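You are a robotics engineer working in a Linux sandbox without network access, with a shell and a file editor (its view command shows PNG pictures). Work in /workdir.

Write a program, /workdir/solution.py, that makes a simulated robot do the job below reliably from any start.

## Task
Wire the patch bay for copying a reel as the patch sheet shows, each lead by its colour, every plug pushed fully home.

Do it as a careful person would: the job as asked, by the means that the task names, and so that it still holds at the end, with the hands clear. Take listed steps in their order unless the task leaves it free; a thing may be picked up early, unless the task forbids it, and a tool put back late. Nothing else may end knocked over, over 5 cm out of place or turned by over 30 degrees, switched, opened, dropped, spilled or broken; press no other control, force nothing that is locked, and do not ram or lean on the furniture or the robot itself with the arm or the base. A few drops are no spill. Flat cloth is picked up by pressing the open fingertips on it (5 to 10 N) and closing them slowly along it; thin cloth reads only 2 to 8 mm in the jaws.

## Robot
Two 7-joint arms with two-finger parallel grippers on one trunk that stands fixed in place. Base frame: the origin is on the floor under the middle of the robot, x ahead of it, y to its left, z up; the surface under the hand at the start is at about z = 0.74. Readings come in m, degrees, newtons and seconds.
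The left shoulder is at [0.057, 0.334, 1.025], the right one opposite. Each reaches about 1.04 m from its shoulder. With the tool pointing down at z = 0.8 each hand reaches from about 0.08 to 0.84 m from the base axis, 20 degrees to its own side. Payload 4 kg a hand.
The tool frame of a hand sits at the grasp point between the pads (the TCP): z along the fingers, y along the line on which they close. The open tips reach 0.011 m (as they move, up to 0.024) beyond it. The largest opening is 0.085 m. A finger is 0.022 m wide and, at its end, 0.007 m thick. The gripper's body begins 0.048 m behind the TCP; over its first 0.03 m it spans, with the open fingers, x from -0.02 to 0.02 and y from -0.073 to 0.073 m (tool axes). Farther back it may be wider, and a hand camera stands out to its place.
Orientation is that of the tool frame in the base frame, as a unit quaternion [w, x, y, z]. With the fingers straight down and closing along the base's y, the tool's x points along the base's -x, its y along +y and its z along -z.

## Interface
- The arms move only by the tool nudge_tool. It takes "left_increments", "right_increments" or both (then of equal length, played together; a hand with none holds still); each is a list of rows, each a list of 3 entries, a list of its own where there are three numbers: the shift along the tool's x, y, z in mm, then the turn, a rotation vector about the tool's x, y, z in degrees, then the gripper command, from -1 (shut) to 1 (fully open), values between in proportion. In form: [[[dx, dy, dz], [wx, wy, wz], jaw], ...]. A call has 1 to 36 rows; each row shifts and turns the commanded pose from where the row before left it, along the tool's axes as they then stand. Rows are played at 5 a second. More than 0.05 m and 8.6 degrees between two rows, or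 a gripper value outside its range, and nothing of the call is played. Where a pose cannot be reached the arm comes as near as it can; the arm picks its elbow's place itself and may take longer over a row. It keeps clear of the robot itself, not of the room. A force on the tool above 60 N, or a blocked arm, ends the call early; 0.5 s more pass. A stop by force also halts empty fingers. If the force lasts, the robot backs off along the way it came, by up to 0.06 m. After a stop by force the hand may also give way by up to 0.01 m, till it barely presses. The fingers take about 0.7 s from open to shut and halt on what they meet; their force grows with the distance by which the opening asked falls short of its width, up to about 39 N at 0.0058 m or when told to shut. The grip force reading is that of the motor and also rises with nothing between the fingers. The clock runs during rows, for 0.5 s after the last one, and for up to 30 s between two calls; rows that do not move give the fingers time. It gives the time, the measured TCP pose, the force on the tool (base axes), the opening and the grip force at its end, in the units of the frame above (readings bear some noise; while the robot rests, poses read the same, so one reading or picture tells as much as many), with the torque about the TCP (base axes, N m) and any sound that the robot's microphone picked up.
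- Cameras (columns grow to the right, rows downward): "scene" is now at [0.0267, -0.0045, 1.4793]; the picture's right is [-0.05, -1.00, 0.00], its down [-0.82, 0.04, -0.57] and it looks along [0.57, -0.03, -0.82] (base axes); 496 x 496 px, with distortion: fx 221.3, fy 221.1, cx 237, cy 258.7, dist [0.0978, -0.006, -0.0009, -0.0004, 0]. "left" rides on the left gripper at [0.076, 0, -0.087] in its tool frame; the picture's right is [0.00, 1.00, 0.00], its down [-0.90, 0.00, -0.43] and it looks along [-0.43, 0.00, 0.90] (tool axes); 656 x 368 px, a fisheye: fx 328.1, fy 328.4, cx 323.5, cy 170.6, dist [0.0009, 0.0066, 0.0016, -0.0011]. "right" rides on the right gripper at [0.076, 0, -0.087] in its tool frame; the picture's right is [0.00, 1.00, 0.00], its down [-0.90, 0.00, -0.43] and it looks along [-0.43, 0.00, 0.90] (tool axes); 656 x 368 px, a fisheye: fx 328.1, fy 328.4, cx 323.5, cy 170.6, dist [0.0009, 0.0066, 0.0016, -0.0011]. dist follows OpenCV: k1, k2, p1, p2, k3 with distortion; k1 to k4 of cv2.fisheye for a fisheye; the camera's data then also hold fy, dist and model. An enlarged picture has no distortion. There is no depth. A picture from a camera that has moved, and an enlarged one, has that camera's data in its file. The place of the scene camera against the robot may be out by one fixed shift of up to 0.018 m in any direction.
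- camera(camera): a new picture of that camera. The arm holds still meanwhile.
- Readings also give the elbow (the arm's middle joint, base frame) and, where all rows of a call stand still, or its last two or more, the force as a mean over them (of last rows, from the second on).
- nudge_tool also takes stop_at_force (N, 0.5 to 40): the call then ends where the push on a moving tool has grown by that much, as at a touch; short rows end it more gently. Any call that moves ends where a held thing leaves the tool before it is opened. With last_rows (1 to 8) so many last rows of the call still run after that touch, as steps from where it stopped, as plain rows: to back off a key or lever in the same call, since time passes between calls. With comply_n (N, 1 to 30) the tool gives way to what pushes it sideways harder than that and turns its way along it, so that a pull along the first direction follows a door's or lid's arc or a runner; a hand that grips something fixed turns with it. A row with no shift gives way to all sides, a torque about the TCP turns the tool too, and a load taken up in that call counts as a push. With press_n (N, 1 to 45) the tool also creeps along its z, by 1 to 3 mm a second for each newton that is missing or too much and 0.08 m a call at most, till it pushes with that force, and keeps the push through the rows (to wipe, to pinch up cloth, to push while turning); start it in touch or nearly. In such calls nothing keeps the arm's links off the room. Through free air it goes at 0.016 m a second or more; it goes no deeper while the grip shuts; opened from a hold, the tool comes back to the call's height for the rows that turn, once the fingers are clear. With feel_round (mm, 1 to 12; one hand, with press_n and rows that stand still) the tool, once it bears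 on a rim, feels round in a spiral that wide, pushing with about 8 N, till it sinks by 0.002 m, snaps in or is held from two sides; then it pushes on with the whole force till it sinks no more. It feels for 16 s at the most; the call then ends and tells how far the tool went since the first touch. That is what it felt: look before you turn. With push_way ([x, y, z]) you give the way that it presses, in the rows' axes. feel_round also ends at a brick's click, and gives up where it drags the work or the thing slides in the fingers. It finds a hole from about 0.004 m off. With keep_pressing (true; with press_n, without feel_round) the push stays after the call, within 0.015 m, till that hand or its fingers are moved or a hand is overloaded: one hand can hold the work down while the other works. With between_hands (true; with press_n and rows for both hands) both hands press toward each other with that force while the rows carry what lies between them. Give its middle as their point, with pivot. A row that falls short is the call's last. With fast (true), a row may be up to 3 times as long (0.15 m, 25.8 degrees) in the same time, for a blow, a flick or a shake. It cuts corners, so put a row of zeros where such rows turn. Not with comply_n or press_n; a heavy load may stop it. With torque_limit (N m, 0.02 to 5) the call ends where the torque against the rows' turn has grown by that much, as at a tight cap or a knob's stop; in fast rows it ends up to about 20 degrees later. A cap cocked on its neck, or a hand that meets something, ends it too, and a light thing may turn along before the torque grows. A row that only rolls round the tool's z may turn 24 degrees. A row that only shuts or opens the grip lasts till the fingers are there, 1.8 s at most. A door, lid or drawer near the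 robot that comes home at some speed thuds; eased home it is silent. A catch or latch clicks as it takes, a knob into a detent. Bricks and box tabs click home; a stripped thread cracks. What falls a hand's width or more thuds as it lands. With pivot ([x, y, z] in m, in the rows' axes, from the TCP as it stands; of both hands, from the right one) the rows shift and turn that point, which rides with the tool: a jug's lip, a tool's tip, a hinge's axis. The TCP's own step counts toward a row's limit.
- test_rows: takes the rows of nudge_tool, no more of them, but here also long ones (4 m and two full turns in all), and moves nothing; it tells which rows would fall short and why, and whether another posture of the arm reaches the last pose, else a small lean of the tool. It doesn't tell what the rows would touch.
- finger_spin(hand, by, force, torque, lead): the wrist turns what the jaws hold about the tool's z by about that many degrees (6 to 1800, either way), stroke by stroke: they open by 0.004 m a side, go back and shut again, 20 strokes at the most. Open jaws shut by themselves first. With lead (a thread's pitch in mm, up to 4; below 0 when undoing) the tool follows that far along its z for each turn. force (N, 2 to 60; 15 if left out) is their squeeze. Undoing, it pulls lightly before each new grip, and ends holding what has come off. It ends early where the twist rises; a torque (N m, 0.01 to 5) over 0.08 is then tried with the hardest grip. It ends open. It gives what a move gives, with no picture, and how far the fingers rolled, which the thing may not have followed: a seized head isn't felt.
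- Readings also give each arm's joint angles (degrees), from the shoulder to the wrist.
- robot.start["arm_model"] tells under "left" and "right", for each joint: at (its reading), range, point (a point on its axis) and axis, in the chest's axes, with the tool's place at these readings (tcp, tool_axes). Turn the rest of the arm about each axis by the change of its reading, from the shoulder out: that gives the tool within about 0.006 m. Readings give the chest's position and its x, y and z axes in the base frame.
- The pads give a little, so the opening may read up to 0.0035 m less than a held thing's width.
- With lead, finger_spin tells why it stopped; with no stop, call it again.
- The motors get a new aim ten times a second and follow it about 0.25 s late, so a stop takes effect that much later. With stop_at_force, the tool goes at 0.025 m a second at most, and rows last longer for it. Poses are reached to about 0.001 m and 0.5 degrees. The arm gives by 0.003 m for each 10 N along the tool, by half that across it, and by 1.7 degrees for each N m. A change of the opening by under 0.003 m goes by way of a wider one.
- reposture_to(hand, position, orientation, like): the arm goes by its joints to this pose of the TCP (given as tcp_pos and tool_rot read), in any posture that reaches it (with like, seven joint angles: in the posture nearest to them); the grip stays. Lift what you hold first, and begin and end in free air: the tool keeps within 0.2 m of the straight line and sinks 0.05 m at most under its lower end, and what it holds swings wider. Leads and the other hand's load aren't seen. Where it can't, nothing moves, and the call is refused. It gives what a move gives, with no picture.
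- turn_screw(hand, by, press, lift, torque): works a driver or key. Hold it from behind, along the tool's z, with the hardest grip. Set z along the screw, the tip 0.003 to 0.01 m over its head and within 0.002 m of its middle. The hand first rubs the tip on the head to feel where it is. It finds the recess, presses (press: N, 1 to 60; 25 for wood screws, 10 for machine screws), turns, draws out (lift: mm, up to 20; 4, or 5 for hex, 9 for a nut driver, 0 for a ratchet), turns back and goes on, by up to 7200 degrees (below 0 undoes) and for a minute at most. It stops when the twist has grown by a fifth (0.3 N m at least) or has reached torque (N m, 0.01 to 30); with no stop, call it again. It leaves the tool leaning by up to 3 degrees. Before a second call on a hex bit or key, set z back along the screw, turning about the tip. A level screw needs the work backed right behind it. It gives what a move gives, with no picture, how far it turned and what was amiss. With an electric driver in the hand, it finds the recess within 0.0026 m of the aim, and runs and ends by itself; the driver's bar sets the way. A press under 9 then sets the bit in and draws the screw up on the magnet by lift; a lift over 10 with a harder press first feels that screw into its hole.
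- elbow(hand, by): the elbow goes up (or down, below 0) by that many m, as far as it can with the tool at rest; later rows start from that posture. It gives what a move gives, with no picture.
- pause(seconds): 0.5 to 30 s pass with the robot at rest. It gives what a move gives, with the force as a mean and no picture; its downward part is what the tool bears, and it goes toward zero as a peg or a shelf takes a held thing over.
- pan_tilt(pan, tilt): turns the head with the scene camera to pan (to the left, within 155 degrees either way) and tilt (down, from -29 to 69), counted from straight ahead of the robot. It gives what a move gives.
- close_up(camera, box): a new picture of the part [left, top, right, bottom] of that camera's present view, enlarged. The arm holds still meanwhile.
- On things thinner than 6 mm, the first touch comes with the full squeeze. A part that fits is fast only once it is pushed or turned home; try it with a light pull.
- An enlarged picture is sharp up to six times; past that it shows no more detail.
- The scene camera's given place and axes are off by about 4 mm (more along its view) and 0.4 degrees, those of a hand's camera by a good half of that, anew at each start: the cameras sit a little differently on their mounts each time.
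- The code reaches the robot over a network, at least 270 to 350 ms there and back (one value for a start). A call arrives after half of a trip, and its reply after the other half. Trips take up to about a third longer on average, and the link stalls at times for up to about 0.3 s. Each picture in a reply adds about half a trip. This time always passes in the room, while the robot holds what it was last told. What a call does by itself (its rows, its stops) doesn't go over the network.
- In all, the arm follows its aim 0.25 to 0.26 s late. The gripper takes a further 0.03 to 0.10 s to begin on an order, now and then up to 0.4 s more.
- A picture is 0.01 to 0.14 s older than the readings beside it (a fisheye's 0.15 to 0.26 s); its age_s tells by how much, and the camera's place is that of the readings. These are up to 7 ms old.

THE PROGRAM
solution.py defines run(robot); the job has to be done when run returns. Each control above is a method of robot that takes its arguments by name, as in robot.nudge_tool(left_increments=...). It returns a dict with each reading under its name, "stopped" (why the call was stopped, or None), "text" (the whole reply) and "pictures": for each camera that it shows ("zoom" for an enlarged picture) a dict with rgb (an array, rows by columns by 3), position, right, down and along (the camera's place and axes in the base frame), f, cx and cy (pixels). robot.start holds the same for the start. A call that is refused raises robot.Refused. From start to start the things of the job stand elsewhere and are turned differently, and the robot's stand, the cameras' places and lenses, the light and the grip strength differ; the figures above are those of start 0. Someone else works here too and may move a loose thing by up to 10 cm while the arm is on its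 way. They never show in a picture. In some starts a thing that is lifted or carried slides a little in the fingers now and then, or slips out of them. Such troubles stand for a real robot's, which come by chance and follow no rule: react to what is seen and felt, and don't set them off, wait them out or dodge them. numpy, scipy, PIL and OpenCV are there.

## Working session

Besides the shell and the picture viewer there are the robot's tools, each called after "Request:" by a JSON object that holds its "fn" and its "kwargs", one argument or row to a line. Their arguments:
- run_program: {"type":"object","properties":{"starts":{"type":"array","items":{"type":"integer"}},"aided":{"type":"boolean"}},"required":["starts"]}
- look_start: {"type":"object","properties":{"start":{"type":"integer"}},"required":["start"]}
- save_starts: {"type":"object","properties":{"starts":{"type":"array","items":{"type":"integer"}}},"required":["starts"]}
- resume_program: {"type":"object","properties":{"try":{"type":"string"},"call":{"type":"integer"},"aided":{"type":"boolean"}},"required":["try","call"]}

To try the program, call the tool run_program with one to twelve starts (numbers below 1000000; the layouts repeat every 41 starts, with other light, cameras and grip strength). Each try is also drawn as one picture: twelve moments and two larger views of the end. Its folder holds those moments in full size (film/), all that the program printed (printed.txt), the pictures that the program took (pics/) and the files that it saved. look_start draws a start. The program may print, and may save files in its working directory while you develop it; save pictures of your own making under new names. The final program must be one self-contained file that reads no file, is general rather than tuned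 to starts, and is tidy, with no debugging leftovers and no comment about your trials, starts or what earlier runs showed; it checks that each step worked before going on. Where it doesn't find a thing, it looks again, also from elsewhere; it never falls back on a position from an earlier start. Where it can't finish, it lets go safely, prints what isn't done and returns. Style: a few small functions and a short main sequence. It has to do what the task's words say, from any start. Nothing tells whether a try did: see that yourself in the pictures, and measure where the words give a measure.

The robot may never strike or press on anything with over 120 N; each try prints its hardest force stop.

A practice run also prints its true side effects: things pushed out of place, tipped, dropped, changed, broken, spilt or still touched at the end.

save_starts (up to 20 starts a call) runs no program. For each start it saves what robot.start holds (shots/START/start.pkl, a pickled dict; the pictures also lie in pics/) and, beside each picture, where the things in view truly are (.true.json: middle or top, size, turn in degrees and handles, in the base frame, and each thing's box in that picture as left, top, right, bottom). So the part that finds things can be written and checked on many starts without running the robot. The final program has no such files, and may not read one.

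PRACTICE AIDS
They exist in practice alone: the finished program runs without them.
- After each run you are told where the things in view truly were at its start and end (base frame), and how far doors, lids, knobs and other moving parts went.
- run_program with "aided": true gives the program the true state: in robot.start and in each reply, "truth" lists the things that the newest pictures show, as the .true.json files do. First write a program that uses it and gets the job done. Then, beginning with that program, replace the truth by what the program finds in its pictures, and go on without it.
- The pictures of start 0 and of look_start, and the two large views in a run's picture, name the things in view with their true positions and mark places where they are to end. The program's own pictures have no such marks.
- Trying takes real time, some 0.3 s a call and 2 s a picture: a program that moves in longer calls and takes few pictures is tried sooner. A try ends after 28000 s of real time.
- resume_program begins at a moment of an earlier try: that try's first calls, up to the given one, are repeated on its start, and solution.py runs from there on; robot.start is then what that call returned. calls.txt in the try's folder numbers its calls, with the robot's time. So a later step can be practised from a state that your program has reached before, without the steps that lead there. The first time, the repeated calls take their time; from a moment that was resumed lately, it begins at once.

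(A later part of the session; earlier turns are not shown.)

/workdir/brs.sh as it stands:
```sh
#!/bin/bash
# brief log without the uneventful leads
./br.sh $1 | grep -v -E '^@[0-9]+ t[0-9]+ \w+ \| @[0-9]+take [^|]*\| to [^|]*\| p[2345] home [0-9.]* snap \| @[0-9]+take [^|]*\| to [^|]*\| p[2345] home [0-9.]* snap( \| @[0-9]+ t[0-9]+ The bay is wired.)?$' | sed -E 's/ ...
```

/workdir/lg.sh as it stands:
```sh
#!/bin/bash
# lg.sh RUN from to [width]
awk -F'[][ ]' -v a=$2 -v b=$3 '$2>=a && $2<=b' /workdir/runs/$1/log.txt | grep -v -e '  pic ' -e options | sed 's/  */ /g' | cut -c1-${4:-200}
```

Request:
{"fn": "run_program", "kwargs": {
  "starts": [70,73,41,42,45,49,50,51,53,55,58,60],
  "aided": true
}}

```text
start 70: the program ran to its end; ended at 1447 s after 620 calls; force stops 0; side effects: none; picture: runs/032_start70/film.png
truly, at the start (base frame, m): patch lead middle [0.673, 0.433, 0.743]; jack plug middle [0.616, 0.315, 0.748], turned 54.0 degrees; jack plug middle [0.658, 0.303, 0.747], turned 109.0 degrees; patch lead middle [0.576, -0.137, 0.743]; jack plug middle [0.538, -0.012, 0.747], turned 66.0 degrees; jack plug middle [0.582, -0.006, 0.747], turned 168.0 degrees; patch lead middle [0.599, 0.321, 0.743]; jack plug middle [0.554, 0.213, 0.747], turned 66.0 degrees; jack plug middle [0.591, 0.189, 0.747], turned 135.0 degrees; patch lead middle [0.746, -0.329, 0.743]; jack plug middle [0.675, -0.218, 0.747], turned -171.0 degrees; jack plug middle [0.716, -0.201, 0.747], turned 110.0 degrees; patch lead middle [0.799, 0.451, 0.743]; jack plug middle [0.75, 0.333, 0.747], turned 70.0 degrees; jack plug middle [0.791, 0.319, 0.747], turned 152.0 degrees
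truly, at the end (base frame, m): patch lead middle [0.709, 0.098, 0.903]; jack plug middle [0.735, 0.176, 0.798], turned 174.0 degrees; jack plug middle [0.675, -0.011, 0.798], turned -45.0 degrees; patch lead middle [0.684, 0.049, 0.826]; jack plug middle [0.735, 0.083, 0.798], turned 0.0 degrees; jack plug middle [0.675, 0.082, 0.798], turned -29.0 degrees; patch lead middle [0.691, 0.043, 0.84]; jack plug middle [0.735, 0.035, 0.798], turned 176.0 degrees; jack plug middle [0.675, -0.058, 0.798], turned -111.0 degrees; patch lead middle [0.704, 0.062, 0.866]; jack plug middle [0.735, -0.011, 0.798], turned 6.0 degrees; jack plug middle [0.675, 0.176, 0.798], turned 6.0 degrees; patch lead middle [0.693, 0.04, 0.913]; jack plug middle [0.675, 0.129, 0.798], turned -180.0 degrees; jack plug middle [0.735, -0.059, 0.798], turned 178.0 degrees

start 73: the program ran to its end; ended at 1538 s after 736 calls; force stops 0; side effects: none; picture: runs/032_start73/film.png
truly, at the start (base frame, m): patch lead middle [0.496, 0.328, 0.743]; jack plug middle [0.489, 0.196, 0.747], turned 33.0 degrees; jack plug middle [0.533, 0.202, 0.747], turned 137.0 degrees; patch lead middle [0.401, -0.37, 0.743]; jack plug middle [0.447, -0.248, 0.747], turned 8.0 degrees; jack plug middle [0.485, -0.27, 0.747], turned 127.0 degrees; patch lead middle [0.47, 0.163, 0.743]; jack plug middle [0.438, 0.059, 0.747], turned 24.0 degrees; jack plug middle [0.475, 0.035, 0.747], turned 136.0 degrees; patch lead middle [0.617, -0.467, 0.743]; jack plug middle [0.588, -0.339, 0.747], turned 170.0 degrees; jack plug middle [0.632, -0.336, 0.747], turned 90.0 degrees; patch lead middle [0.697, 0.296, 0.743]; jack plug middle [0.628, 0.195, 0.747], turned 6.0 degrees; jack plug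 middle [0.662, 0.168, 0.747], turned 131.0 degrees; patch sheet middle [0.786, -0.315, 0.873], turned -95.0 degrees
truly, at the end (base frame, m): patch lead middle [0.579, -0.057, 0.852]; jack plug middle [0.635, 0.026, 0.798], turned 174.0 degrees; jack plug middle [0.575, -0.162, 0.798], turned -42.0 degrees; patch lead middle [0.626, -0.11, 0.817]; jack plug middle [0.635, -0.067, 0.798], turned -1.0 degrees; jack plug middle [0.575, -0.067, 0.798], turned -19.0 degrees; patch lead middle [0.604, -0.146, 0.827]; jack plug middle [0.635, -0.115, 0.798], turned 170.0 degrees; jack plug middle [0.575, -0.209, 0.798], turned -159.0 degrees; patch lead middle [0.615, -0.092, 0.867]; jack plug middle [0.635, -0.161, 0.798], turned 8.0 degrees; jack plug middle [0.575, 0.027, 0.798], turned -76.0 degrees; patch lead middle [0.569, -0.102, 0.859]; jack plug middle [0.575, -0.021, 0.798], turned -177.0 degrees; jack plug middle [0.635, -0.209, 0.798], turned -62.0 degrees

start 41: the program ran to its end; ended at 1088 s after 483 calls; force stops 0; side effects: none; picture: runs/032_start41/film.png
truly, at the start (base frame, m): patch lead middle [0.495, 0.366, 0.743]; jack plug middle [0.473, 0.236, 0.747], turned 165.0 degrees; jack plug middle [0.517, 0.236, 0.747], turned 107.0 degrees; patch lead middle [0.424, -0.348, 0.743]; jack plug middle [0.415, -0.217, 0.747], turned 53.0 degrees; jack plug middle [0.459, -0.221, 0.747], turned 155.0 degrees; patch lead middle [0.359, 0.299, 0.743]; jack plug middle [0.372, 0.169, 0.747], turned 161.0 degrees; jack plug middle [0.415, 0.18, 0.747], turned 178.0 degrees; patch lead middle [0.512, -0.442, 0.743]; jack plug middle [0.485, -0.314, 0.747], turned 169.0 degrees; jack plug middle [0.529, -0.312, 0.747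], turned 90.0 degrees; patch lead middle [0.627, 0.348, 0.743]; jack plug middle [0.582, 0.225, 0.747], turned 71.0 degrees; jack plug middle [0.625, 0.218, 0.747], turned 153.0 degrees; return box leaflet middle [0.781, 0.2, 0.873], turned 90.0 degrees
truly, at the end (base frame, m): patch lead middle [0.553, 0.0, 0.901]; jack plug middle [0.585, 0.076, 0.798], turned 173.0 degrees; jack plug middle [0.525, -0.111, 0.798], turned -42.0 degrees; patch lead middle [0.539, -0.055, 0.829]; jack plug middle [0.585, -0.017, 0.798], turned -7.0 degrees; jack plug middle [0.525, -0.017, 0.798], turned -23.0 degrees; patch lead middle [0.576, -0.104, 0.829]; jack plug middle [0.525, -0.159, 0.798], turned 28.0 degrees; jack plug middle [0.585, -0.065, 0.798], turned 175.0 degrees; patch lead middle [0.537, -0.039, 0.846]; jack plug middle [0.585, -0.111, 0.798], turned 4.0 degrees; jack plug middle [0.525, 0.076, 0.798], turned -35.0 degrees; patch lead middle [0.506, -0.076, 0.847]; jack plug middle [0.525, 0.029, 0.798], turned -171.0 degrees; jack plug middle [0.585, -0.159, 0.798], turned 70.0 degrees

start 42: the program ran to its end; ended at 1506 s after 659 calls; force stops 0; side effects: none; picture: runs/032_start42/film.png
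truly, at the start (base frame, m): patch lead middle [0.551, 0.414, 0.743]; jack plug middle [0.585, 0.287, 0.747], turned -170.0 degrees; jack plug middle [0.625, 0.305, 0.747], turned 138.0 degrees; patch lead middle [0.491, -0.157, 0.743]; jack plug middle [0.453, -0.031, 0.747], turned 66.0 degrees; jack plug middle [0.497, -0.026, 0.747], turned 168.0 degrees; patch lead middle [0.469, 0.414, 0.743]; jack plug middle [0.439, 0.286, 0.747], turned 150.0 degrees; jack plug middle [0.483, 0.284, 0.747], turned 152.0 degrees; patch lead middle [0.705, -0.305, 0.743]; jack plug middle [0.643, -0.191, 0.747], turned -169.0 degrees; jack plug middle [0.684, -0.175, 0.747], turned 151.0 degrees; patch lead middle [0.737, 0.419, 0.743]; jack plug middle [0.709, 0.291, 0.747], turned 79.0 degrees; jack plug middle [0.753, 0.289, 0.747], turned 161.0 degrees
truly, at the end (base frame, m): patch lead middle [0.646, 0.105, 0.894]; jack plug middle [0.685, 0.176, 0.798], turned 175.0 degrees; jack plug middle [0.625, -0.011, 0.798], turned -57.0 degrees; patch lead middle [0.628, 0.059, 0.832]; jack plug middle [0.685, 0.083, 0.798], turned -8.0 degrees; jack plug middle [0.625, 0.082, 0.798], turned -21.0 degrees; patch lead middle [0.697, -0.015, 0.826]; jack plug middle [0.685, 0.036, 0.798], turned 178.0 degrees; jack plug middle [0.625, -0.059, 0.798], turned -162.0 degrees; patch lead middle [0.635, 0.056, 0.843]; jack plug middle [0.685, -0.011, 0.798], turned 1.0 degrees; jack plug middle [0.625, 0.176, 0.798], turned 9.0 degrees; patch lead middle [0.63, 0.043, 0.855]; jack plug middle [0.625, 0.129, 0.798], turned 179.0 degrees; jack plug middle [0.685, -0.058, 0.798], turned -13.0 degrees

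start 45: the program ran to its end; ended at 1281 s after 586 calls; force stops 0; side effects: none; picture: runs/032_start45/film.png
truly, at the start (base frame, m): patch lead middle [0.551, 0.197, 0.743]; jack plug middle [0.561, 0.066, 0.747], turned 76.0 degrees; jack plug middle [0.604, 0.077, 0.747], turned 135.0 degrees; patch lead middle [0.565, -0.306, 0.743]; jack plug middle [0.478, -0.212, 0.747], turned 175.0 degrees; jack plug middle [0.512, -0.184, 0.747], turned -170.0 degrees; patch lead middle [0.54, 0.061, 0.743]; jack plug middle [0.518, -0.047, 0.747], turned 45.0 degrees; jack plug middle [0.557, -0.068, 0.747], turned 140.0 degrees; patch lead middle [0.622, -0.544, 0.743]; jack plug middle [0.611, -0.413, 0.747], turned 162.0 degrees; jack plug middle [0.654, -0.416, 0.747], turned 84.0 degrees; patch lead middle [0.721, 0.231, 0.743]; jack plug middle [0.658, 0.116, 0.747], turned 63.0 degrees; jack plug middle [0.7, 0.102, 0.747], turned 145.0 degrees; patch sheet middle [0.832, -0.414, 0.873], turned -99.0 degrees
truly, at the end (base frame, m): patch lead middle [0.648, -0.094, 0.841]; jack plug middle [0.685, -0.024, 0.798], turned 174.0 degrees; jack plug middle [0.625, -0.211, 0.798], turned -15.0 degrees; patch lead middle [0.675, -0.17, 0.825]; jack plug middle [0.685, -0.118, 0.798], turned 7.0 degrees; jack plug middle [0.625, -0.118, 0.798], turned -7.0 degrees; patch lead middle [0.643, -0.15, 0.833]; jack plug middle [0.685, -0.164, 0.798], turned 175.0 degrees; jack plug middle [0.625, -0.258, 0.798], turned -141.0 degrees; patch lead middle [0.64, -0.143, 0.841]; jack plug middle [0.685, -0.211, 0.798], turned 1.0 degrees; jack plug middle [0.625, -0.024, 0.798], turned -17.0 degrees; patch lead middle [0.62, -0.151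, 0.858]; jack plug middle [0.625, -0.07, 0.798], turned 176.0 degrees; jack plug middle [0.685, -0.258, 0.798], turned -5.0 degrees

start 49: the program ran to its end; ended at 1978 s after 778 calls; force stops 0; side effects: none; picture: runs/032_start49/film.png
truly, at the start (base frame, m): patch lead middle [0.503, 0.284, 0.743]; jack plug middle [0.464, 0.158, 0.747], turned 157.0 degrees; jack plug middle [0.507, 0.153, 0.747], turned 99.0 degrees; patch lead middle [0.477, -0.336, 0.743]; jack plug middle [0.39, -0.237, 0.747], turned 101.0 degrees; jack plug middle [0.428, -0.214, 0.747], turned -177.0 degrees; patch lead middle [0.364, 0.11, 0.743]; jack plug middle [0.37, -0.021, 0.747], turned 157.0 degrees; jack plug middle [0.413, -0.012, 0.747], turned 174.0 degrees; patch lead middle [0.451, -0.461, 0.743]; jack plug middle [0.43, -0.332, 0.748], turned 156.0 degrees; jack plug middle [0.472, -0.331, 0.747], turned 18.0 degrees; patch lead middle [0.593, 0.3, 0.743]; jack plug middle [0.555, 0.174, 0.747], turned 75.0 degrees; jack plug middle [0.598, 0.169, 0.747], turned 156.0 degrees; patch sheet middle [0.759, -0.337, 0.873], turned -87.0 degrees
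truly, at the end (base frame, m): patch lead middle [0.568, -0.054, 0.905]; jack plug middle [0.585, 0.026, 0.798], turned 175.0 degrees; jack plug middle [0.525, -0.161, 0.798], turned -37.0 degrees; patch lead middle [0.552, -0.036, 0.837]; jack plug middle [0.585, -0.067, 0.798], turned -14.0 degrees; jack plug middle [0.525, -0.067, 0.798], turned 70.0 degrees; patch lead middle [0.595, -0.164, 0.825]; jack plug middle [0.585, -0.114, 0.798], turned 175.0 degrees; jack plug middle [0.525, -0.208, 0.798], turned -159.0 degrees; patch lead middle [0.535, -0.086, 0.829]; jack plug middle [0.525, 0.026, 0.798], turned 147.0 degrees; jack plug middle [0.585, -0.161, 0.798], turned -163.0 degrees; patch lead middle [0.515, -0.138, 0.845]; jack plug middle [0.525, -0.021, 0.798], turned 176.0 degrees; jack plug middle [0.585, -0.209, 0.798], turned -39.0 degrees

start 50: the program ran to its end; ended at 1172 s after 543 calls; force stops 0; side effects: none; picture: runs/032_start50/film.png
truly, at the start (base frame, m): patch lead middle [0.529, 0.361, 0.743]; jack plug middle [0.515, 0.23, 0.747], turned 169.0 degrees; jack plug middle [0.559, 0.233, 0.747], turned 110.0 degrees; patch lead middle [0.376, -0.199, 0.742]; jack plug middle [0.407, -0.072, 0.747], turned -23.0 degrees; jack plug middle [0.447, -0.09, 0.747], turned -23.0 degrees; patch lead middle [0.375, 0.219, 0.742]; jack plug middle [0.417, 0.096, 0.747], turned -152.0 degrees; jack plug middle [0.456, 0.117, 0.747], turned -152.0 degrees; patch lead middle [0.42, -0.314, 0.743]; jack plug middle [0.442, -0.184, 0.747], turned 148.0 degrees; jack plug middle [0.484, -0.199, 0.747], turned 68.0 degrees; patch lead middle [0.666, 0.333, 0.743]; jack plug middle [0.661, 0.202, 0.747], turned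 89.0 degrees; jack plug middle [0.705, 0.208, 0.747], turned 171.0 degrees
truly, at the end (base frame, m): patch lead middle [0.619, -0.003, 0.904]; jack plug middle [0.635, 0.076, 0.798], turned -178.0 degrees; jack plug middle [0.575, -0.111, 0.798], turned -43.0 degrees; patch lead middle [0.665, -0.03, 0.83]; jack plug middle [0.575, -0.017, 0.798], turned 144.0 degrees; jack plug middle [0.635, -0.017, 0.798], turned 22.0 degrees; patch lead middle [0.637, -0.104, 0.833]; jack plug middle [0.575, -0.159, 0.798], turned 23.0 degrees; jack plug middle [0.635, -0.065, 0.798], turned 154.0 degrees; patch lead middle [0.581, -0.037, 0.827]; jack plug middle [0.635, -0.111, 0.798], turned 7.0 degrees; jack plug middle [0.575, 0.076, 0.798], turned -30.0 degrees; patch lead middle [0.57, -0.053, 0.855]; jack plug middle [0.575, 0.029, 0.798], turned 177.0 degrees; jack plug middle [0.635, -0.158, 0.798], turned -3.0 degrees

start 51: the program ran to its end; ended at 1114 s after 498 calls; force stops 0; side effects: none; picture: runs/032_start51/film.png
truly, at the start (base frame, m): patch lead middle [0.514, 0.455, 0.743]; jack plug middle [0.474, 0.329, 0.747], turned 157.0 degrees; jack plug middle [0.518, 0.323, 0.747], turned 91.0 degrees; patch lead middle [0.416, -0.199, 0.743]; jack plug middle [0.398, -0.07, 0.747], turned 57.0 degrees; jack plug middle [0.442, -0.071, 0.747], turned 159.0 degrees; patch lead middle [0.432, 0.36, 0.743]; jack plug middle [0.397, 0.234, 0.747], turned 149.0 degrees; jack plug middle [0.44, 0.23, 0.747], turned 153.0 degrees; patch lead middle [0.531, -0.32, 0.743]; jack plug middle [0.487, -0.196, 0.747], turned 177.0 degrees; jack plug middle [0.53, -0.188, 0.747], turned 98.0 degrees; patch lead middle [0.646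, 0.447, 0.743]; jack plug middle [0.599, 0.326, 0.747], turned 102.0 degrees; jack plug middle [0.641, 0.316, 0.747], turned 156.0 degrees; return box leaflet middle [0.781, 0.3, 0.873], turned 90.0 degrees
truly, at the end (base frame, m): patch lead middle [0.527, 0.107, 0.827]; jack plug middle [0.585, 0.176, 0.798], turned 177.0 degrees; jack plug middle [0.525, -0.011, 0.798], turned -142.0 degrees; patch lead middle [0.537, 0.033, 0.821]; jack plug middle [0.585, 0.082, 0.798], turned 1.0 degrees; jack plug middle [0.525, 0.082, 0.798], turned -14.0 degrees; patch lead middle [0.593, -0.01, 0.825]; jack plug middle [0.585, 0.035, 0.798], turned 174.0 degrees; jack plug middle [0.525, -0.059, 0.798], turned -160.0 degrees; patch lead middle [0.547, 0.052, 0.851]; jack plug middle [0.585, -0.011, 0.798], turned -1.0 degrees; jack plug middle [0.525, 0.176, 0.798], turned -32.0 degrees; patch lead middle [0.545, 0.042, 0.855]; jack plug middle [0.525, 0.129, 0.798], turned -178.0 degrees; jack plug middle [0.585, -0.059, 0.798], turned -22.0 degrees

start 53: the program ran to its end; ended at 2265 s after 1019 calls; force stops 0; side effects: none; picture: runs/032_start53/film.png
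truly, at the start (base frame, m): patch lead middle [0.624, 0.443, 0.745]; jack plug middle [0.629, 0.305, 0.747], turned -175.0 degrees; jack plug middle [0.668, 0.329, 0.748], turned -149.0 degrees; patch lead middle [0.492, -0.26, 0.743]; jack plug middle [0.518, -0.132, 0.747], turned -5.0 degrees; jack plug middle [0.559, -0.148, 0.747], turned 117.0 degrees; patch lead middle [0.587, 0.241, 0.743]; jack plug middle [0.547, 0.117, 0.747], turned 141.0 degrees; jack plug middle [0.591, 0.11, 0.747], turned 156.0 degrees; patch lead middle [0.628, -0.371, 0.743]; jack plug middle [0.632, -0.24, 0.747], turned 155.0 degrees; jack plug middle [0.675, -0.248, 0.747], turned 76.0 degrees; patch lead middle [0.697, 0.378, 0.743]; jack plug middle [0.728, 0.252, 0.747], turned 152.0 degrees; jack plug middle [0.768, 0.268, 0.747], turned 84.0 degrees
truly, at the end (base frame, m): patch lead middle [0.716, 0.062, 0.833]; jack plug middle [0.735, 0.126, 0.798], turned 172.0 degrees; jack plug middle [0.675, -0.061, 0.798], turned -28.0 degrees; patch lead middle [0.675, 0.027, 0.82]; jack plug middle [0.735, 0.033, 0.798], turned -23.0 degrees; jack plug middle [0.675, 0.033, 0.798], turned -38.0 degrees; patch lead middle [0.737, -0.061, 0.836]; jack plug middle [0.735, -0.015, 0.798], turned 175.0 degrees; jack plug middle [0.675, -0.109, 0.798], turned -180.0 degrees; patch lead middle [0.732, 0.025, 0.839]; jack plug middle [0.735, -0.061, 0.798], turned 13.0 degrees; jack plug middle [0.675, 0.127, 0.798], turned 50.0 degrees; patch lead middle [0.702, 0.0, 0.838]; jack plug middle [0.675, 0.08, 0.798], turned -177.0 degrees; jack plug middle [0.735, -0.109, 0.798], turned -12.0 degrees

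start 55: the program ran to its end; ended at 1678 s after 717 calls; force stops 0; side effects: none; picture: runs/032_start55/film.png
truly, at the start (base frame, m): patch lead middle [0.683, 0.486, 0.745]; jack plug middle [0.632, 0.368, 0.747], turned 159.0 degrees; jack plug middle [0.653, 0.359, 0.748], turned -176.0 degrees; patch lead middle [0.47, -0.211, 0.742]; jack plug middle [0.503, -0.084, 0.747], turned -24.0 degrees; jack plug middle [0.543, -0.103, 0.747], turned -24.0 degrees; patch lead middle [0.491, 0.262, 0.743]; jack plug middle [0.531, 0.137, 0.747], turned -164.0 degrees; jack plug middle [0.57, 0.158, 0.747], turned -163.0 degrees; patch lead middle [0.666, -0.268, 0.743]; jack plug middle [0.622, -0.144, 0.747], turned 177.0 degrees; jack plug middle [0.666, -0.136, 0.747], turned 97.0 degrees; patch lead middle [0.664, 0.415, 0.75]; jack plug middle [0.724, 0.314, 0.75], turned -130.0 degrees; jack plug middle [0.755, 0.317, 0.747], turned -133.0 degrees
truly, at the end (base frame, m): patch lead middle [0.694, 0.119, 0.856]; jack plug middle [0.735, 0.177, 0.798], turned 169.0 degrees; jack plug middle [0.675, -0.011, 0.798], turned -124.0 degrees; patch lead middle [0.704, 0.107, 0.848]; jack plug middle [0.735, 0.083, 0.798], turned 13.0 degrees; jack plug middle [0.675, 0.082, 0.798], turned 60.0 degrees; patch lead middle [0.744, -0.01, 0.827]; jack plug middle [0.735, 0.035, 0.798], turned 177.0 degrees; jack plug middle [0.675, -0.058, 0.798], turned -155.0 degrees; patch lead middle [0.683, 0.061, 0.826]; jack plug middle [0.735, -0.011, 0.798], turned 15.0 degrees; jack plug middle [0.675, 0.176, 0.798], turned -20.0 degrees; patch lead middle [0.682, 0.03, 0.834]; jack plug middle [0.675, 0.13, 0.798], turned -9.0 degrees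; jack plug middle [0.735, -0.059, 0.798], turned -52.0 degrees

start 58: the program ran to its end; ended at 1401 s after 657 calls; force stops 0; side effects: none; picture: runs/032_start58/film.png
truly, at the start (base frame, m): patch lead middle [0.526, 0.239, 0.743]; jack plug middle [0.534, 0.108, 0.747], turned 178.0 degrees; jack plug middle [0.577, 0.118, 0.747], turned 115.0 degrees; patch lead middle [0.448, -0.429, 0.743]; jack plug middle [0.423, -0.3, 0.747], turned 133.0 degrees; jack plug middle [0.467, -0.3, 0.747], turned 164.0 degrees; patch lead middle [0.488, 0.031, 0.743]; jack plug middle [0.423, -0.082, 0.747], turned 134.0 degrees; jack plug middle [0.464, -0.099, 0.747], turned 146.0 degrees; patch lead middle [0.51, -0.532, 0.743]; jack plug middle [0.529, -0.402, 0.747], turned 147.0 degrees; jack plug middle [0.571, -0.416, 0.747], turned 81.0 degrees; patch lead middle [0.648, 0.228, 0.743]; jack plug middle [0.643, 0.097, 0.747], turned 89.0 degrees; jack plug middle [0.687, 0.103, 0.747], turned 171.0 degrees; patch sheet middle [0.783, -0.409, 0.873], turned -98.0 degrees
truly, at the end (base frame, m): patch lead middle [0.581, -0.088, 0.834]; jack plug middle [0.635, -0.024, 0.798], turned 171.0 degrees; jack plug middle [0.575, -0.211, 0.798], turned -77.0 degrees; patch lead middle [0.626, -0.17, 0.824]; jack plug middle [0.635, -0.117, 0.798], turned 2.0 degrees; jack plug middle [0.575, -0.118, 0.798], turned -24.0 degrees; patch lead middle [0.638, -0.224, 0.824]; jack plug middle [0.635, -0.164, 0.798], turned -176.0 degrees; jack plug middle [0.575, -0.258, 0.798], turned -149.0 degrees; patch lead middle [0.603, -0.148, 0.836]; jack plug middle [0.635, -0.211, 0.798], turned 20.0 degrees; jack plug middle [0.575, -0.024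, 0.798], turned -18.0 degrees; patch lead middle [0.607, -0.144, 0.837]; jack plug middle [0.575, -0.07, 0.798], turned 177.0 degrees; jack plug middle [0.635, -0.259, 0.798], turned -33.0 degrees

start 60: the program ran to its end; ended at 1156 s after 517 calls; force stops 0; side effects: none; picture: runs/032_start60/film.png
truly, at the start (base frame, m): patch lead middle [0.622, 0.276, 0.746]; jack plug middle [0.615, 0.143, 0.748], turned -165.0 degrees; jack plug middle [0.661, 0.152, 0.748], turned -159.0 degrees; patch lead middle [0.617, -0.328, 0.743]; jack plug middle [0.535, -0.23, 0.747], turned 173.0 degrees; jack plug middle [0.571, -0.204, 0.747], turned -165.0 degrees; patch lead middle [0.609, 0.163, 0.743]; jack plug middle [0.564, 0.041, 0.747], turned 152.0 degrees; jack plug middle [0.606, 0.032, 0.747], turned 145.0 degrees; patch lead middle [0.653, -0.53, 0.743]; jack plug middle [0.671, -0.4, 0.747], turned 151.0 degrees; jack plug middle [0.713, -0.413, 0.747], turned 124.0 degrees; patch lead middle [0.682, 0.23, 0.743]; jack plug middle [0.719, 0.104, 0.747], turned -179.0 degrees; jack plug middle [0.759, 0.124, 0.747], turned 178.0 degrees
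truly, at the end (base frame, m): patch lead middle [0.714, -0.102, 0.895]; jack plug middle [0.735, -0.024, 0.798], turned 171.0 degrees; jack plug middle [0.675, -0.211, 0.798], turned -39.0 degrees; patch lead middle [0.701, -0.161, 0.817]; jack plug middle [0.735, -0.118, 0.798], turned 5.0 degrees; jack plug middle [0.675, -0.117, 0.798], turned -5.0 degrees; patch lead middle [0.746, -0.215, 0.825]; jack plug middle [0.735, -0.164, 0.798], turned 176.0 degrees; jack plug middle [0.675, -0.259, 0.798], turned -153.0 degrees; patch lead middle [0.703, -0.149, 0.845]; jack plug middle [0.735, -0.211, 0.798], turned -1.0 degrees; jack plug middle [0.675, -0.024, 0.798], turned 15.0 degrees; patch lead middle [0.714, -0.138, 0.855]; jack plug middle [0.735, -0.258, 0.798], turned 89.0 degrees; jack plug middle [0.675, -0.07, 0.798], turned 171.0 degrees
```

```bash
cd /workdir && ls runs | tail -14 && ./brs.sh 032_start70,032_start73,032_start41,032_start42,032_start45,032_start49 1100
```

```text
031_start73
031_start77
032_start41
032_start42
032_start45
032_start49
032_start50
032_start51
032_start53
032_start55
032_start58
032_start60
032_start70
032_start73
032_start70
@133 t284 yellow | @138take l h-122 t80 | MOVED | @165take l h-74 t30 | to 3 h175 | p2 snap | @207take l h80 t-80 a-0.031 b7 | MOVED | @231take l h113 t-78 | to 11 h175 | p6 | p0 snap
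@370 t830 green | @375take r h113 t80 | MOVED | @401take r h85 t30 | to 4 h185 | p2 snap | @444take r h-114 t-78 | to 6 h185 | p2 snap
@482 t1094 white | @487take l h-108 t80 | @494 t1121 FORCE left [-1.7, 1.3, 4.4] [0.7533, 0.3455, 0.7656] | MOVED | @515take l h-85 t30 | to 7 h180 | p2 snap | @558take l h98 t-80 | MOVED | @584take r h-109 t-78 | to 5 h258 | p2 snap | @620 t1444 The bay is wired.
032_start73
@129 t251 yellow | @134take l h-124 t80 | MOVED | @163take l h-75 t30 | to 3 h175 | INJECT | @189 t413 !! injected | replug | p2 | p0 | sweep | p3 snap | @280take l h90 t-78 | to 11 h175 | p4 snap
@323 t644 red | @328take l h-83 t30 | to 0 h175 | INJECT | @351 t723 !! injected | replug | p2 | p0 snap | @404take l h150 t-78 | to 10 h175 | p2 snap
@440 t891 green | @445take r h93 t30 | to 4 h185 | p2 | p0 snap | @501take r h-79 d10 t-78 | to 6 h195 | INJECT | @525 t1063 !! injected | replug | put_down | p1 @547 t1144 !! the plug has slid in the jaws | @548 t1146 REACH joint 4 | @558take r h-90 t-78 | to 6 h185 | p5 | p0 snap
@618 t1269 white | @623take l h-129 t80 | MOVED | @651take l h-106 t30 | to 7 h180 | p2 snap | @694take r h48 t-78 | to 5 h258 | p3 snap | @736 t1535 The bay is wired.
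032_start41
@373 t812 white | @378take l h-100 t30 b7 | to 7 h180 | p2 snap | @422take r h92 t-78 | to 5 h258 | @431 t955 REACH joint 1, 6 | @431 t955 SHORT right ([ 0.5587 -0.2299 0.9173] h78 d18) for ([ 0.5808 -0.2368 0.9173] h438 d12) [-175 -62 -12 | put_down | @437 t995 !! the right hand did not get where it was sent | @448take r h-127 t-78 | to 5 h258 | p2 snap | @483 t1085 The bay is wired.
032_start42
@46 t92 yellow | @51take l h-94 t30 | to 3 h175 | p2 snap | replug | @100 {'heard': 'pop'} None | to 3 h175 | p2 snap | @137take l h129 t-78 | to 11 h175 | INJECT | @157 t391 !! injected | replug | p2 | p0 snap
@299 t690 red | @304take l h-66 t30 | to 0 h175 | INJECT | @329 t776 !! injected | replug | p2 | p0 snap | @382take l h143 t-78 | to 10 h175 | p2 snap
@416 t951 green | @421take r h110 t80 | MOVED | @449take r h89 t30 | to 4 h185 | p2 snap | @489take r h-101 t-78 | to 6 h185 | INJECT | @520 t1204 !! injected | replug | p2 | p0 snap
032_start45
@46 t81 blue | @51take r h129 t80 | MOVED | @75take r h74 t30 | to 2 h185 | p2 snap | @117take r h-104 t-78 | to 8 h185 | p2 snap
@151 t318 yellow | @156take r h-118 t80 | MOVED | @182take l h-82 t30 | to 3 h175 | p2 snap | @224take l h93 t-68 b7 | to 11 h175 | p3 snap | @262 t581 REACH joint 4 
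@349 t772 green | @350 t779 REACH joint 6 | @350 t779 SHORT right ([ 0.6723 -0.4713 1.0463] h90 d65) for ([ 0.6792 -0.4702 0.9983] h90 d65) [-25 65 -45 5 | @354take r h86 t30 | to 4 h185 | p2 | p0 | sweep | p2 snap | @438take r h-100 t-78 | @445 t953 FORCE right [-1.2, 0.8, 4.3] [0.5886, -0.4592, 0.766] | to 6 h185 | p2 snap
@473 t1013 white | @478take l h-110 t80 | MOVED | @506take l h-84 t30 | to 7 h180 | p2 snap | @552take r h111 t-78 | to 5 h258 | p2 snap | @586 t1278 The bay is wired.
032_start49
@46 t75 yellow | @51take r h-78 d9 t71 | MOVED | @77take l h-66 t30 | to 3 h175 | p2 snap | @118take l h110 t-78 | to 11 h175 | p2 snap
@153 t338 blue | @158take r h121 t30 | to 2 h175 | p2 snap | @198take r h-116 t-80 a0.035 | MOVED | @221take r h-157 t-78 | to 8 h185 | p2 snap
@256 t577 green | @261take r h98 t80 a-0.031 | MOVED | @284take r h92 t80 a0.035 | put_down | @296 t686 FORCE right [-16.0, 1.9, 5.2] [0.4343, -0.1964, 0.7639] | @297 {} stopped in row 1 (right hand): force | @299 t696 !! moved | @310take r h84 t30 | to 4 h195 | p2 snap | @351take r h-94 t-78 | to 6 h185 | p4 snap
@474 t1065 white | @479take l h-98 t30 | to 7 h180 | p2 snap | @523take r h111 t-78 | to 5 h258 | @532 t1210 REACH joint 1, 6 | @532 t1210 SHORT right ([ 0.5313 -0.2718 0.92 ] h78 d26) for ([ 0.58 -0.2874 0.9182] h438 d12) [-175 -60 -121 1 | put_down | @538 t1249 !! the right hand did not get where it was sent | @549take r h-156 t-78 b-7 | to 5 h258 | @557 t1289 REACH joint 1, 6 | @557 t1289 SHORT right ([ 0.5287 -0.2735 0.9194] h78 d27) for ([ 0.5796 -0.2892 0.9174] h438 d12) [-175 -60 -12 | put_down | @563 t1334 !! the right hand did not get where it was sent | @576take r h88 t-78 | to 5 h258 | @585 t1392 REACH joint 1, 6 | @585 t1392 SHORT right ([ 0.53 -0.2724 0.9194] h78 d26) for ([ 0.5801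 -0.2872 0.9184] h438 d12) [-175 -60 -121 | put_down | @591 t1432 !! the right hand did not get where it was sent | @602take r h177 t-78 | to 5 h258 | @609 t1474 REACH joint 1, 6 | @609 t1474 SHORT right ([ 0.5305 -0.2734 0.9233] h78 d26) for ([ 0.5801 -0.2872 0.9191] h438 d12) [-175 -59 -12 | put_down | @615 t1519 !! the right hand did not get where it was sent | @628take r h65 t-78 | to 5 h25
```

```bash
cd /workdir && ./brs.sh 032_start50,032_start51,032_start53,032_start55,032_start58,032_start60 1500; ls runs/032_start41 | grep -v pkl
```

```text
032_start50
@131 t280 yellow | @136take l h-61 t30 b-7 | to 3 h175 | p3 | p0 | sweep | p2 snap | @222take l h137 d16 t-78 | to 11 h175 | p2 snap
@255 t536 green | @260take r h73 t30 | to 4 h195 | p2 | p0 | sweep | p2 snap | @340take r h-92 t-78 | to 6 h185 | p2 snap
032_start51
@128 t268 yellow | @133take l h-96 t30 | to 3 h175 | p2 snap | @173take l h110 t-80 a0.035 | MOVED | @197take l h120 t-78 | to 11 h175 | p2 snap
@231 t505 red | @236take l h-98 t30 | to 0 h175 | p2 snap | @275take l h70 t-78 | to 10 h175 | p2 snap | @300 {} stopped in row 7 (left hand): force
@388 t856 white | @393take l h-102 d9 t71 | MOVED | @421take l h-92 t30 | to 7 h180 | p2 snap | @465take r h96 t-78 b7 | to 5 h258 | p2 snap | @498 t1111 The bay is wired.
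032_start53
@46 t92 blue | @51take r h70 t30 | @54 t116 !! the blue plug has moved | @65take r h70 t30 | @68 t146 !! the blue plug has moved | @79take r h70 t30 | @82 t176 !! the blue plug has moved | @93take r h70 t30 | @96 t208 !! the blue plug has moved | @107take r h70 t30 | @110 t237 !! the blue plug has moved | @121take r h71 t80 | MOVED
@140 t308 yellow | @145take l h-99 t30 | to 3 h175 | p2 snap | @185take l h107 t-80 a0.035 | MOVED | @209take l h119 t-78 | to 11 h175 | p5 snap
@263 t586 red | @268take l h-82 t30 | to 0 h175 | INJECT | @293 t672 !! injected
@299 t678 green | @304take r h80 t30 | to 4 h195 | p2 snap | @346take r h-54 d18 t-78 | to 6 h185 | put_down | p11 @412 t932 !! the pin does not find its socket | @423take l h112 t-78 | to 6 h175 | p2 snap
@459 t1029 red | replug | p2 | p0 snap | @509take l h131 t-78 | to 10 h175 | INJECT | @532 t1184 !! injected | replug | p2 | p0 snap
@668 t1474 blue | @677take r h46 t30 | @680 t1505 !! the blue plug has moved | @695take r h65 t30 | @698 t1544 !! the blue plug has moved | @713take r h65 t30 | @716 t1584 !! the blue plug has moved | @731take r h65 t30 | @734 t1624 !! the blue plug has moved | @749take r h46 t30 | @752 t1663 !! the blue plug has moved | @767take r h65 t80 | MOVED | @797take r h55 t30 | to 2 h155 | INJECT | @819 t1839 !! injected | replug | p4 | p0 snap | @888take r h-109 t-78 | to 8 h185 | p2 snap
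@923 t2032 yellow | replug | @926 {} stopped in row 3 (right hand): force | @926 t2045 SHORT right ([ 0.7107 -0.0136 0.8383] h180 d120) for ([ 0.7199 -0.0129 0.8233] h180 d120) [ 11 61 -4 | @928 t2054 !! the right hand did not get where it was sent | replug | @937 {} stopped in row 3 (left hand): force | @937 t2076 SHORT left ([ 0.7137 -0.0156 0.8388] h180 d120) for ([ 0.7211 -0.0149 0.8233] h180 d120) [ 15 62 -46 | @939 t2084 !! the left hand did not get where it was sent | replug | @948 {} stopped in row 3 (right hand): force | @948 t2106 SHORT right ([ 0.7149 -0.0126 0.8315] h-180 d120) for ([ 0.7199 -0.0129 0.8233] h180 d120) [ 11 61 - | @950 t2114 !! the right hand did not get where it was sent | replug | @959 {} stopped in row 3 (right hand): force | @959 t2136 SHORT right ([ 0.7156 -0.0129 0.8302] h-180 d120) for ([ 0.7199 -0.0129 0.8233] h180 d120) [ 11 62 - | @961 t2146 !! the right hand did not get where it was sent | replug | @970 {} stopped in row 3 (left hand): force | @970 t2168 FORCE left [-1.5, 0.5, 4.0] [0.7162, -0.0154, 0.8288] | @970 t2168 SHORT left ([ 0.7162 -0.0159 0.8288] h-180 d120) for ([ 0.7211 -0.0149 0.8233] h180 d120) [ 15 63 -4 | @972 t2176 !! the left hand did not get where it was sent | replug | @981 t2198 FORCE right [-1.9, -1.0, 5.4] [0.7192, -0.015, 0.828] | @982 t2199 FORCE right [-3.0, 0.8, 7.3] [0.7203, -0.0149, 0.8245] | @983 t2200 FORCE right [-2.2, 0.0, 7.2] [0.7204, -0.015, 0.8239] | @984 t2201 FORCE right [-1.4, 1.2, 7.2] [0.7197, -0
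032_start55
@46 t85 blue | @51take r h65 t30 | to 2 h185 | p2 snap | @95take r h-99 t-80 a0.035 b-7 | MOVED | @119take r h-138 d10 t-78 | to 8 h185 | p2 snap
@157 t350 yellow | @162take l h-62 t30 | to 3 h175 | p2 snap | @206take l h90 t-80 a0.035 | MOVED | @230take l h119 t-78 | to 11 h175 | p2 snap
@353 t810 red | @358take l h-107 t80 a0.035 | MOVED | @386take l h-89 t30 | to 0 h175 | p2 snap | @426take l h60 t-78 | to 10 h175 | p5 snap
@481 t1092 white | @486take l h5 d-23 t-103 a0.035 | @495 t1128 !! the left hand has no clean grip on the white plug | @506take l h-20 t-80 a0.035 | MOVED | @531take l h-77 t80 a0.035 | MOVED | @554 t1288 !! no white plug can be found that a hand can grip | @570 t1327 !! no white plug can be found that a hand can grip | @587take l h-82 t30 | @596 t1384 !! the left hand has no clean grip on the white plug | @613take l h-82 t80 a-0.031 | MOVED | @637take l h-78 t30 | to 7 h180 | p2 snap | @681take r h125 t-78 b7 | to 5 h258 | p2 snap | @717 t1674 The bay is wired.
032_start58
@127 t265 yellow | @134take l h-112 t30 b7 | to 3 h175 | INJECT | @157 t356 !! injected | replug | p2 | p0 snap | @210take l h99 t-78 | to 11 h175 | p3 snap | @247 t534 REACH joint 4 
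@252 t544 green | @257take r h72 t30 | to 4 h195 | p2 | p0 | sweep | INJECT | @319 t690 !! injected
@418 t899 green | replug | @421 t913 FORCE right [0.0, 0.7, 6.8] [0.6207, -0.2141, 0.8251] | @422 t914 FORCE right [0.3, -0.8, 8.8] [0.6217, -0.2133, 0.8238] | @423 t915 FORCE right [-0.2, 0.2, 9.1] [0.6218, -0.2134, 0.8235] | @424 t917 FORCE right [0.8, -1.4, 8.8] [0.6216, -0.2131, 0.8235] | @425 t918 FORCE right [0.7, -0.4, 7.8] [0.621, -0.2129, 0.8232] | p2 | p0 snap | @466take r h-86 t-78 | to 6 h185 | INJECT | @487 t1043 !! injected | replug | p2 | p0 snap
@539 t1140 white | @544take l h-83 t30 | to 7 h180 | p2 snap | @587take r h91 t-78 | to 5 h258 | p2 | p0 | sweep | p2 snap | @657 t1397 The bay is wired.
032_start60
@46 t85 blue | @51take r h126 t80 | MOVED | @75take r h75 t30 | to 2 h185 | p2 snap | @116take r h-105 t-78 | to 8 h185 | p2 snap
@153 t334 yellow | @158take l h-101 t30 | to 3 h175 | p2 snap | @201take l h108 t-78 | to 11 h175 | p2 snap | @231 t518 REACH joint 4 
@236 t527 red | @241take l h-61 t30 | to 0 h175 | p2 snap | @284take l h153 t-78 | to 10 h175 | p10 snap
calls.txt
film
film.png
log.txt
pics
printed.txt
solution.py
```

```bash
cd /workdir && ./lg.sh 032_start53 46 70 260; echo ....; ./lg.sh 032_start53 915 1019 200 | grep -v -e '  push' | head -70
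```

```text
[46 92] > advance [blue]
[46 92] > inspect [[ 0.5149 -0.1409 0.7475], 0]
[50 102] < inspect {blue: [P([ 0.5536 -0.1544 0.7475] h70 d-0 s0.89 e[-2, 2, 1]), P([ 0.5123 -0.1396 0.7475] h70 d-0 s0.89 e[-3, 1, 1])]} cpu 1.6
[51 102] > take [right, G(P([ 0.5123 -0.1396 0.7475] h70 d-0 s0.89 e[-3, 1, 1]) open 0.022 tilt 30 along 0.0 bank 0), blue]
[53 108] ! take the blue plug has moved
[54 116] ! advance the blue plug has moved
[54 116] Trying again: the blue plug has moved
[54 116] > scan []
[60 121] > advance [blue]
[60 121] > inspect [[ 0.5149 -0.1409 0.7475], 0]
[64 131] < inspect {blue: [P([ 0.5121 -0.1394 0.7475] h70 d-0 s0.91 e[-3, 1, 1]), P([ 0.5535 -0.154 0.7475] h70 d-0 s0.91 e[-2, 2, 1])]} cpu 2.3
[65 131] > take [right, G(P([ 0.5535 -0.154 0.7475] h70 d-0 s0.91 e[-2, 2, 1]) open 0.022 tilt 30 along 0.0 bank 0), blue]
[67 138] ! take the blue plug has moved
[68 146] ! advance the blue plug has moved
[68 146] Trying again: the blue plug has moved
[68 146] > scan []
....
[915 2013] home 19.6 snap
[916 2014] grip right 0.026 0.0259 0.0 ([0.6561 0.0284 0.8102] h5 d11) [-0.8, 1.1, 2.1] [0.1241, 0.0832, 1.0676] [ 82 83 52 103 -48 -35 -34]
[917 2022] > scan []
[923 2032] > advance [yellow]
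[923 2032] > replug [yellow, 3]
[926 2045] EXTRA nudge_tool {} stopped in row 3 (right hand): the force on the tool changed by as much as was asked; the commanded pose now lies on the row's line, as far along as the tool got
[926 2045] SHORT right ([ 0.7107 -0.0136 0.8383] h180 d120) for ([ 0.7199 -0.0129 0.8233] h180 d120) [ 11 61 -46 72 77 54 102]
[926 2045] TEXT right joints allow a turn about the tool's z of: [360.0, -70.0] stopped in row 3 (right hand): the force on the tool changed by as much as was asked; the commanded pose now lies on the
[927 2046] grip right 0.026 0.0259 0.2 ([ 0.7105 -0.0147 0.8368] h-180 d120) [-1.4, 1.4, 1.9] [0.4179, -0.2696, 1.2336] [ 11 61 -46 73 77 53 102]
[928 2054] ! replug the right hand did not get where it was sent
[928 2054] ! advance the right hand did not get where it was sent
[928 2054] Trying again: the right hand did not get where it was sent
[928 2054] > scan []
[934 2063] > advance [yellow]
[934 2063] > replug [yellow, 3]
[937 2076] EXTRA nudge_tool {} stopped in row 3 (left hand): the force on the tool changed by as much as was asked; the commanded pose now lies on the row's line, as far along as the tool got
[937 2076] SHORT left ([ 0.7137 -0.0156 0.8388] h180 d120) for ([ 0.7211 -0.0149 0.8233] h180 d120) [ 15 62 -46 67 76 56 104]
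[937 2076] TEXT left joints allow a turn about the tool's z of: [70.0, -350.0] stopped in row 3 (left hand): the force on the tool changed by as much as was asked; the commanded pose now lies on the r
[938 2077] grip left 0.026 0.0259 0.3 ([ 0.7137 -0.0149 0.8381] h180 d120) [-0.4, -0.9, 3.1] [0.4206, 0.2387, 1.2229] [ 15 63 -46 67 75 56 104]
[939 2084] ! replug the left hand did not get where it was sent
[939 2084] ! advance the left hand did not get where it was sent
[939 2084] Trying again: the left hand did not get where it was sent
[939 2084] > scan []
[945 2092] > advance [yellow]
[945 2092] > replug [yellow, 3]
[948 2106] EXTRA nudge_tool {} stopped in row 3 (right hand): the force on the tool changed by as much as was asked; the commanded pose now lies on the row's line, as far along as the tool got
[948 2106] SHORT right ([ 0.7149 -0.0126 0.8315] h-180 d120) for ([ 0.7199 -0.0129 0.8233] h180 d120) [ 11 61 -46 72 77 53 103]
[948 2106] TEXT right joints allow a turn about the tool's z of: [360.0, -70.0] stopped in row 3 (right hand): the force on the tool changed by as much as was asked; the commanded pose now lies on the
[949 2107] grip right 0.026 0.0259 0.1 ([ 0.7145 -0.0131 0.8313] h-180 d120) [-1.0, 1.1, 3.0] [0.4231, -0.2662, 1.23] [ 11 61 -46 72 77 53 103]
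[950 2114] ! replug the right hand did not get where it was sent
[950 2114] ! advance the right hand did not get where it was sent
[950 2114] Trying again: the right hand did not get where it was sent
[950 2114] > scan []
[956 2122] > advance [yellow]
[956 2122] > replug [yellow, 3]
[959 2136] EXTRA nudge_tool {} stopped in row 3 (right hand): the force on the tool changed by as much as was asked; the commanded pose now lies on the row's line, as far along as the tool got
[959 2136] SHORT right ([ 0.7156 -0.0129 0.8302] h-180 d120) for ([ 0.7199 -0.0129 0.8233] h180 d120) [ 11 62 -46 72 77 53 103]
[959 2136] TEXT right joints allow a turn about the tool's z of: [360.0, -70.0] stopped in row 3 (right hand): the force on the tool changed by as much as was asked; the commanded pose now lies on the
[960 2138] grip right 0.026 0.0263 0.1 ([ 0.7157 -0.0127 0.8301] h-180 d120) [-1.6, -0.5, 2.3] [0.4206, -0.2686, 1.2291] [ 11 62 -46 72 77 53 103]
[961 2146] ! replug the right hand did not get where it was sent
[961 2146] ! advance the right hand did not get where it was sent
[961 2146] Trying again: the right hand did not get where it was sent
[961 2146] > scan []
[967 2154] > advance [yellow]
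[967 2154] > replug [yellow, 3]
[970 2168] EXTRA nudge_tool {} stopped in row 3 (left hand): the force on the tool changed by as much as was asked; the commanded pose now lies on the row's line, as far along as the tool got
[970 2168] FORCE left [-1.5, 0.5, 4.0] [0.7162, -0.0154, 0.8288]
[970 2168] SHORT left ([ 0.7162 -0.0159 0.8288] h-180 d120) for ([ 0.7211 -0.0149 0.8233] h180 d120) [ 15 63 -45 67 76 55 104]
[970 2168] TEXT left joints allow a turn about the tool's z of: [70.0, -350.0] stopped in row 3 (left hand): the force on the tool changed by as much as was asked; the commanded pose now lies on the r
[971 2169] grip left 0.026 0.026 0.0 ([ 0.7161 -0.015 0.8284] h-180 d120) [-0.2, 0.3, 2.5] [0.423, 0.2399, 1.2197] [ 15 63 -45 67 76 55 103]
[972 2176] ! replug the left hand did not get where it was sent
[972 2176] ! advance the left hand did not get where it was sent
[972 2176] Trying again: the left hand did not get where it was sent
[972 2176] > scan []
[978 2184] > advance [yellow]
[978 2184] > replug [yellow, 3]
[981 2198] FORCE right [-1.9, -1.0, 5.4] [0.7192, -0.015, 0.828]
[982 2199] FORCE right [-3.0, 0.8, 7.3] [0.7203, -0.0149, 0.8245]
[983 2200] FORCE right [-2.2, 0.0, 7.2] [0.7204, -0.015, 0.8239]
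[984 2201] FORCE right [-1.4, 1.2, 7.2] [0.7197, -0.0154, 0.8231]
[985 2202] FORCE right [-2.4, 0.4, 7.4] [0.7189, -0.0151, 0.8232]
[985 2202] grip right 0.0 0.0148 34.5 ([ 0.7189 -0.0125 0.8232] h-180 d120) [-2.4, 0.4, 7.4] [0.4258, -0.2652, 1.2234] [ 11 62 -46 71 78 53 102]
[986 2207] EXTRA nudge_tool {'heard': 'pop'} None
[986 2207] > insert [right, T(3 h180), yellow]
[989 2214] peck (0.0, 0.007, 0.0) -0.2 [-0.1, 1.1, -0.2]
[990 2214] rings [ 1. -0.2 0. ]
[995 2222] peck (0.0, 0.0, 0.0) -0.1 [0.7, -0.7, 0.4]
[1000 2228] peck (-0.0018, 0.0, 0.0) 0.1 [0.1, 0.2, 1.5]
[1003 2234] peck (0.0018, 0.0, 0.0) -9.9 [0.0, 1.1, 0.1]
[1005 2238] push 43.6 [-2.7, 0.1, 10.3] 
```

```bash
cd /workdir && ./lg.sh 032_start49 520 538 300; ./br.sh 032_start49 | tail -1 | cut -c1500-4500 | sed -E 's/SHORT right[^|]*/SHORT/g; s/REACH[^|]*//g'; cat pic.py
```

```text
[520 1172] < inspect {white: [P([0.4355 0.1642 0.7475] h111 d-0 s0.96 e[-1, 0, 0])]} cpu 1.9
[523 1180] > take [right, G(P([0.4355 0.1642 0.7475] h111 d-0 s0.96 e[-1, 0, 0]) open 0.022 tilt -78 along 0.0 bank 0), white]
[530 1196] grip right 0.0 0.0146 33.9 ([0.4389 0.1605 0.7661] h-67 d102) [0.6, 0.0, 0.3] [0.1562, 0.0659, 1.125] [-105 -75 -105 72 -83 84 -71]
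[530 1196] > plug_in [right, T(5 h258), white]
[532 1210] REACH right hand : row 5 (row 5: joint 1, 6 at its end (1 is at the shoulder); short by 0.021 m and 6.0 degrees)
[532 1210] SHORT right ([ 0.5313 -0.2718 0.92 ] h78 d26) for ([ 0.58 -0.2874 0.9182] h438 d12) [-175 -60 -121 102 -84 118 159]
[532 1210] TEXT right hand out of reach, approached as far as the arm can: row 5 (row 5: joint 1, 6 at its end (1 is at the shoulder); short by 0.021 m and 6.0 degrees) right joints allow a turn about the tool's z of: [330.0, -10.0]
[532 1210] ! plug_in the right hand did not get where it was sent
[532 1210] > put_down [right, white]
[537 1242] grip right 0.026 0.0255 0.1 ([ 0.3995 -0.1599 0.7689] h60 d92) [0.0, 0.2, -0.1] [0.1812, 0.0275, 1.212] [-111 -63 -105 116 -68 65 98]
[538 1249] ! advance the right hand did not get where it was sent
[538 1249] Trying again: the right hand did not get where it was sent
[538 1249] > scan []
EACH right hand : row 5 (row 5: joint 1, 6 at its end (1 is at the shoulder); short by 0.023 m and  | @636 t1579 SHORT| put_down | @642 t1618 !! the right hand did not get where it was sent | @653take r h-165 s0.92 t-80 a0.035 | put_down | @666 t1687 !! moved | @679take r h102 s0.89 t-78 | @682 t1731 !! the white plug has moved | @695take r h98 s0.88 t-78 | @704 t1784 !! the right hand has no clean grip on the white plug | @717take r h96 s0.87 t-78 | to 5 h258 | @726 t1844 | @726 t1844 SHORT| put_down | @732 t1883 !! the right hand did not get where it was sent | @743take r h-152 s0.96 t-78 | to 5 h258 | p2 home 20.0 snap | @778 t1975 The bay is wired.
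"""pic.py RUN:call[:kind] ... -> names of the last picture of that kind before the call"""
import sys,re
for a in sys.argv[1:]:
    run,call,*kind=a.split(':'); kind=kind[0] if kind else 'scan'; got=[]
    for l in open(f'runs/{run}/log.txt'):
        m=re.match(r'\[(\d+) \d+\] +pic (\S+)',l)
        if m and int(m[1])<=int(call) and kind in m[2]: got.append(m[2])
    print(f'runs/{run}/{got[-4 if kind=="scan" else -1]}.pkl')
```

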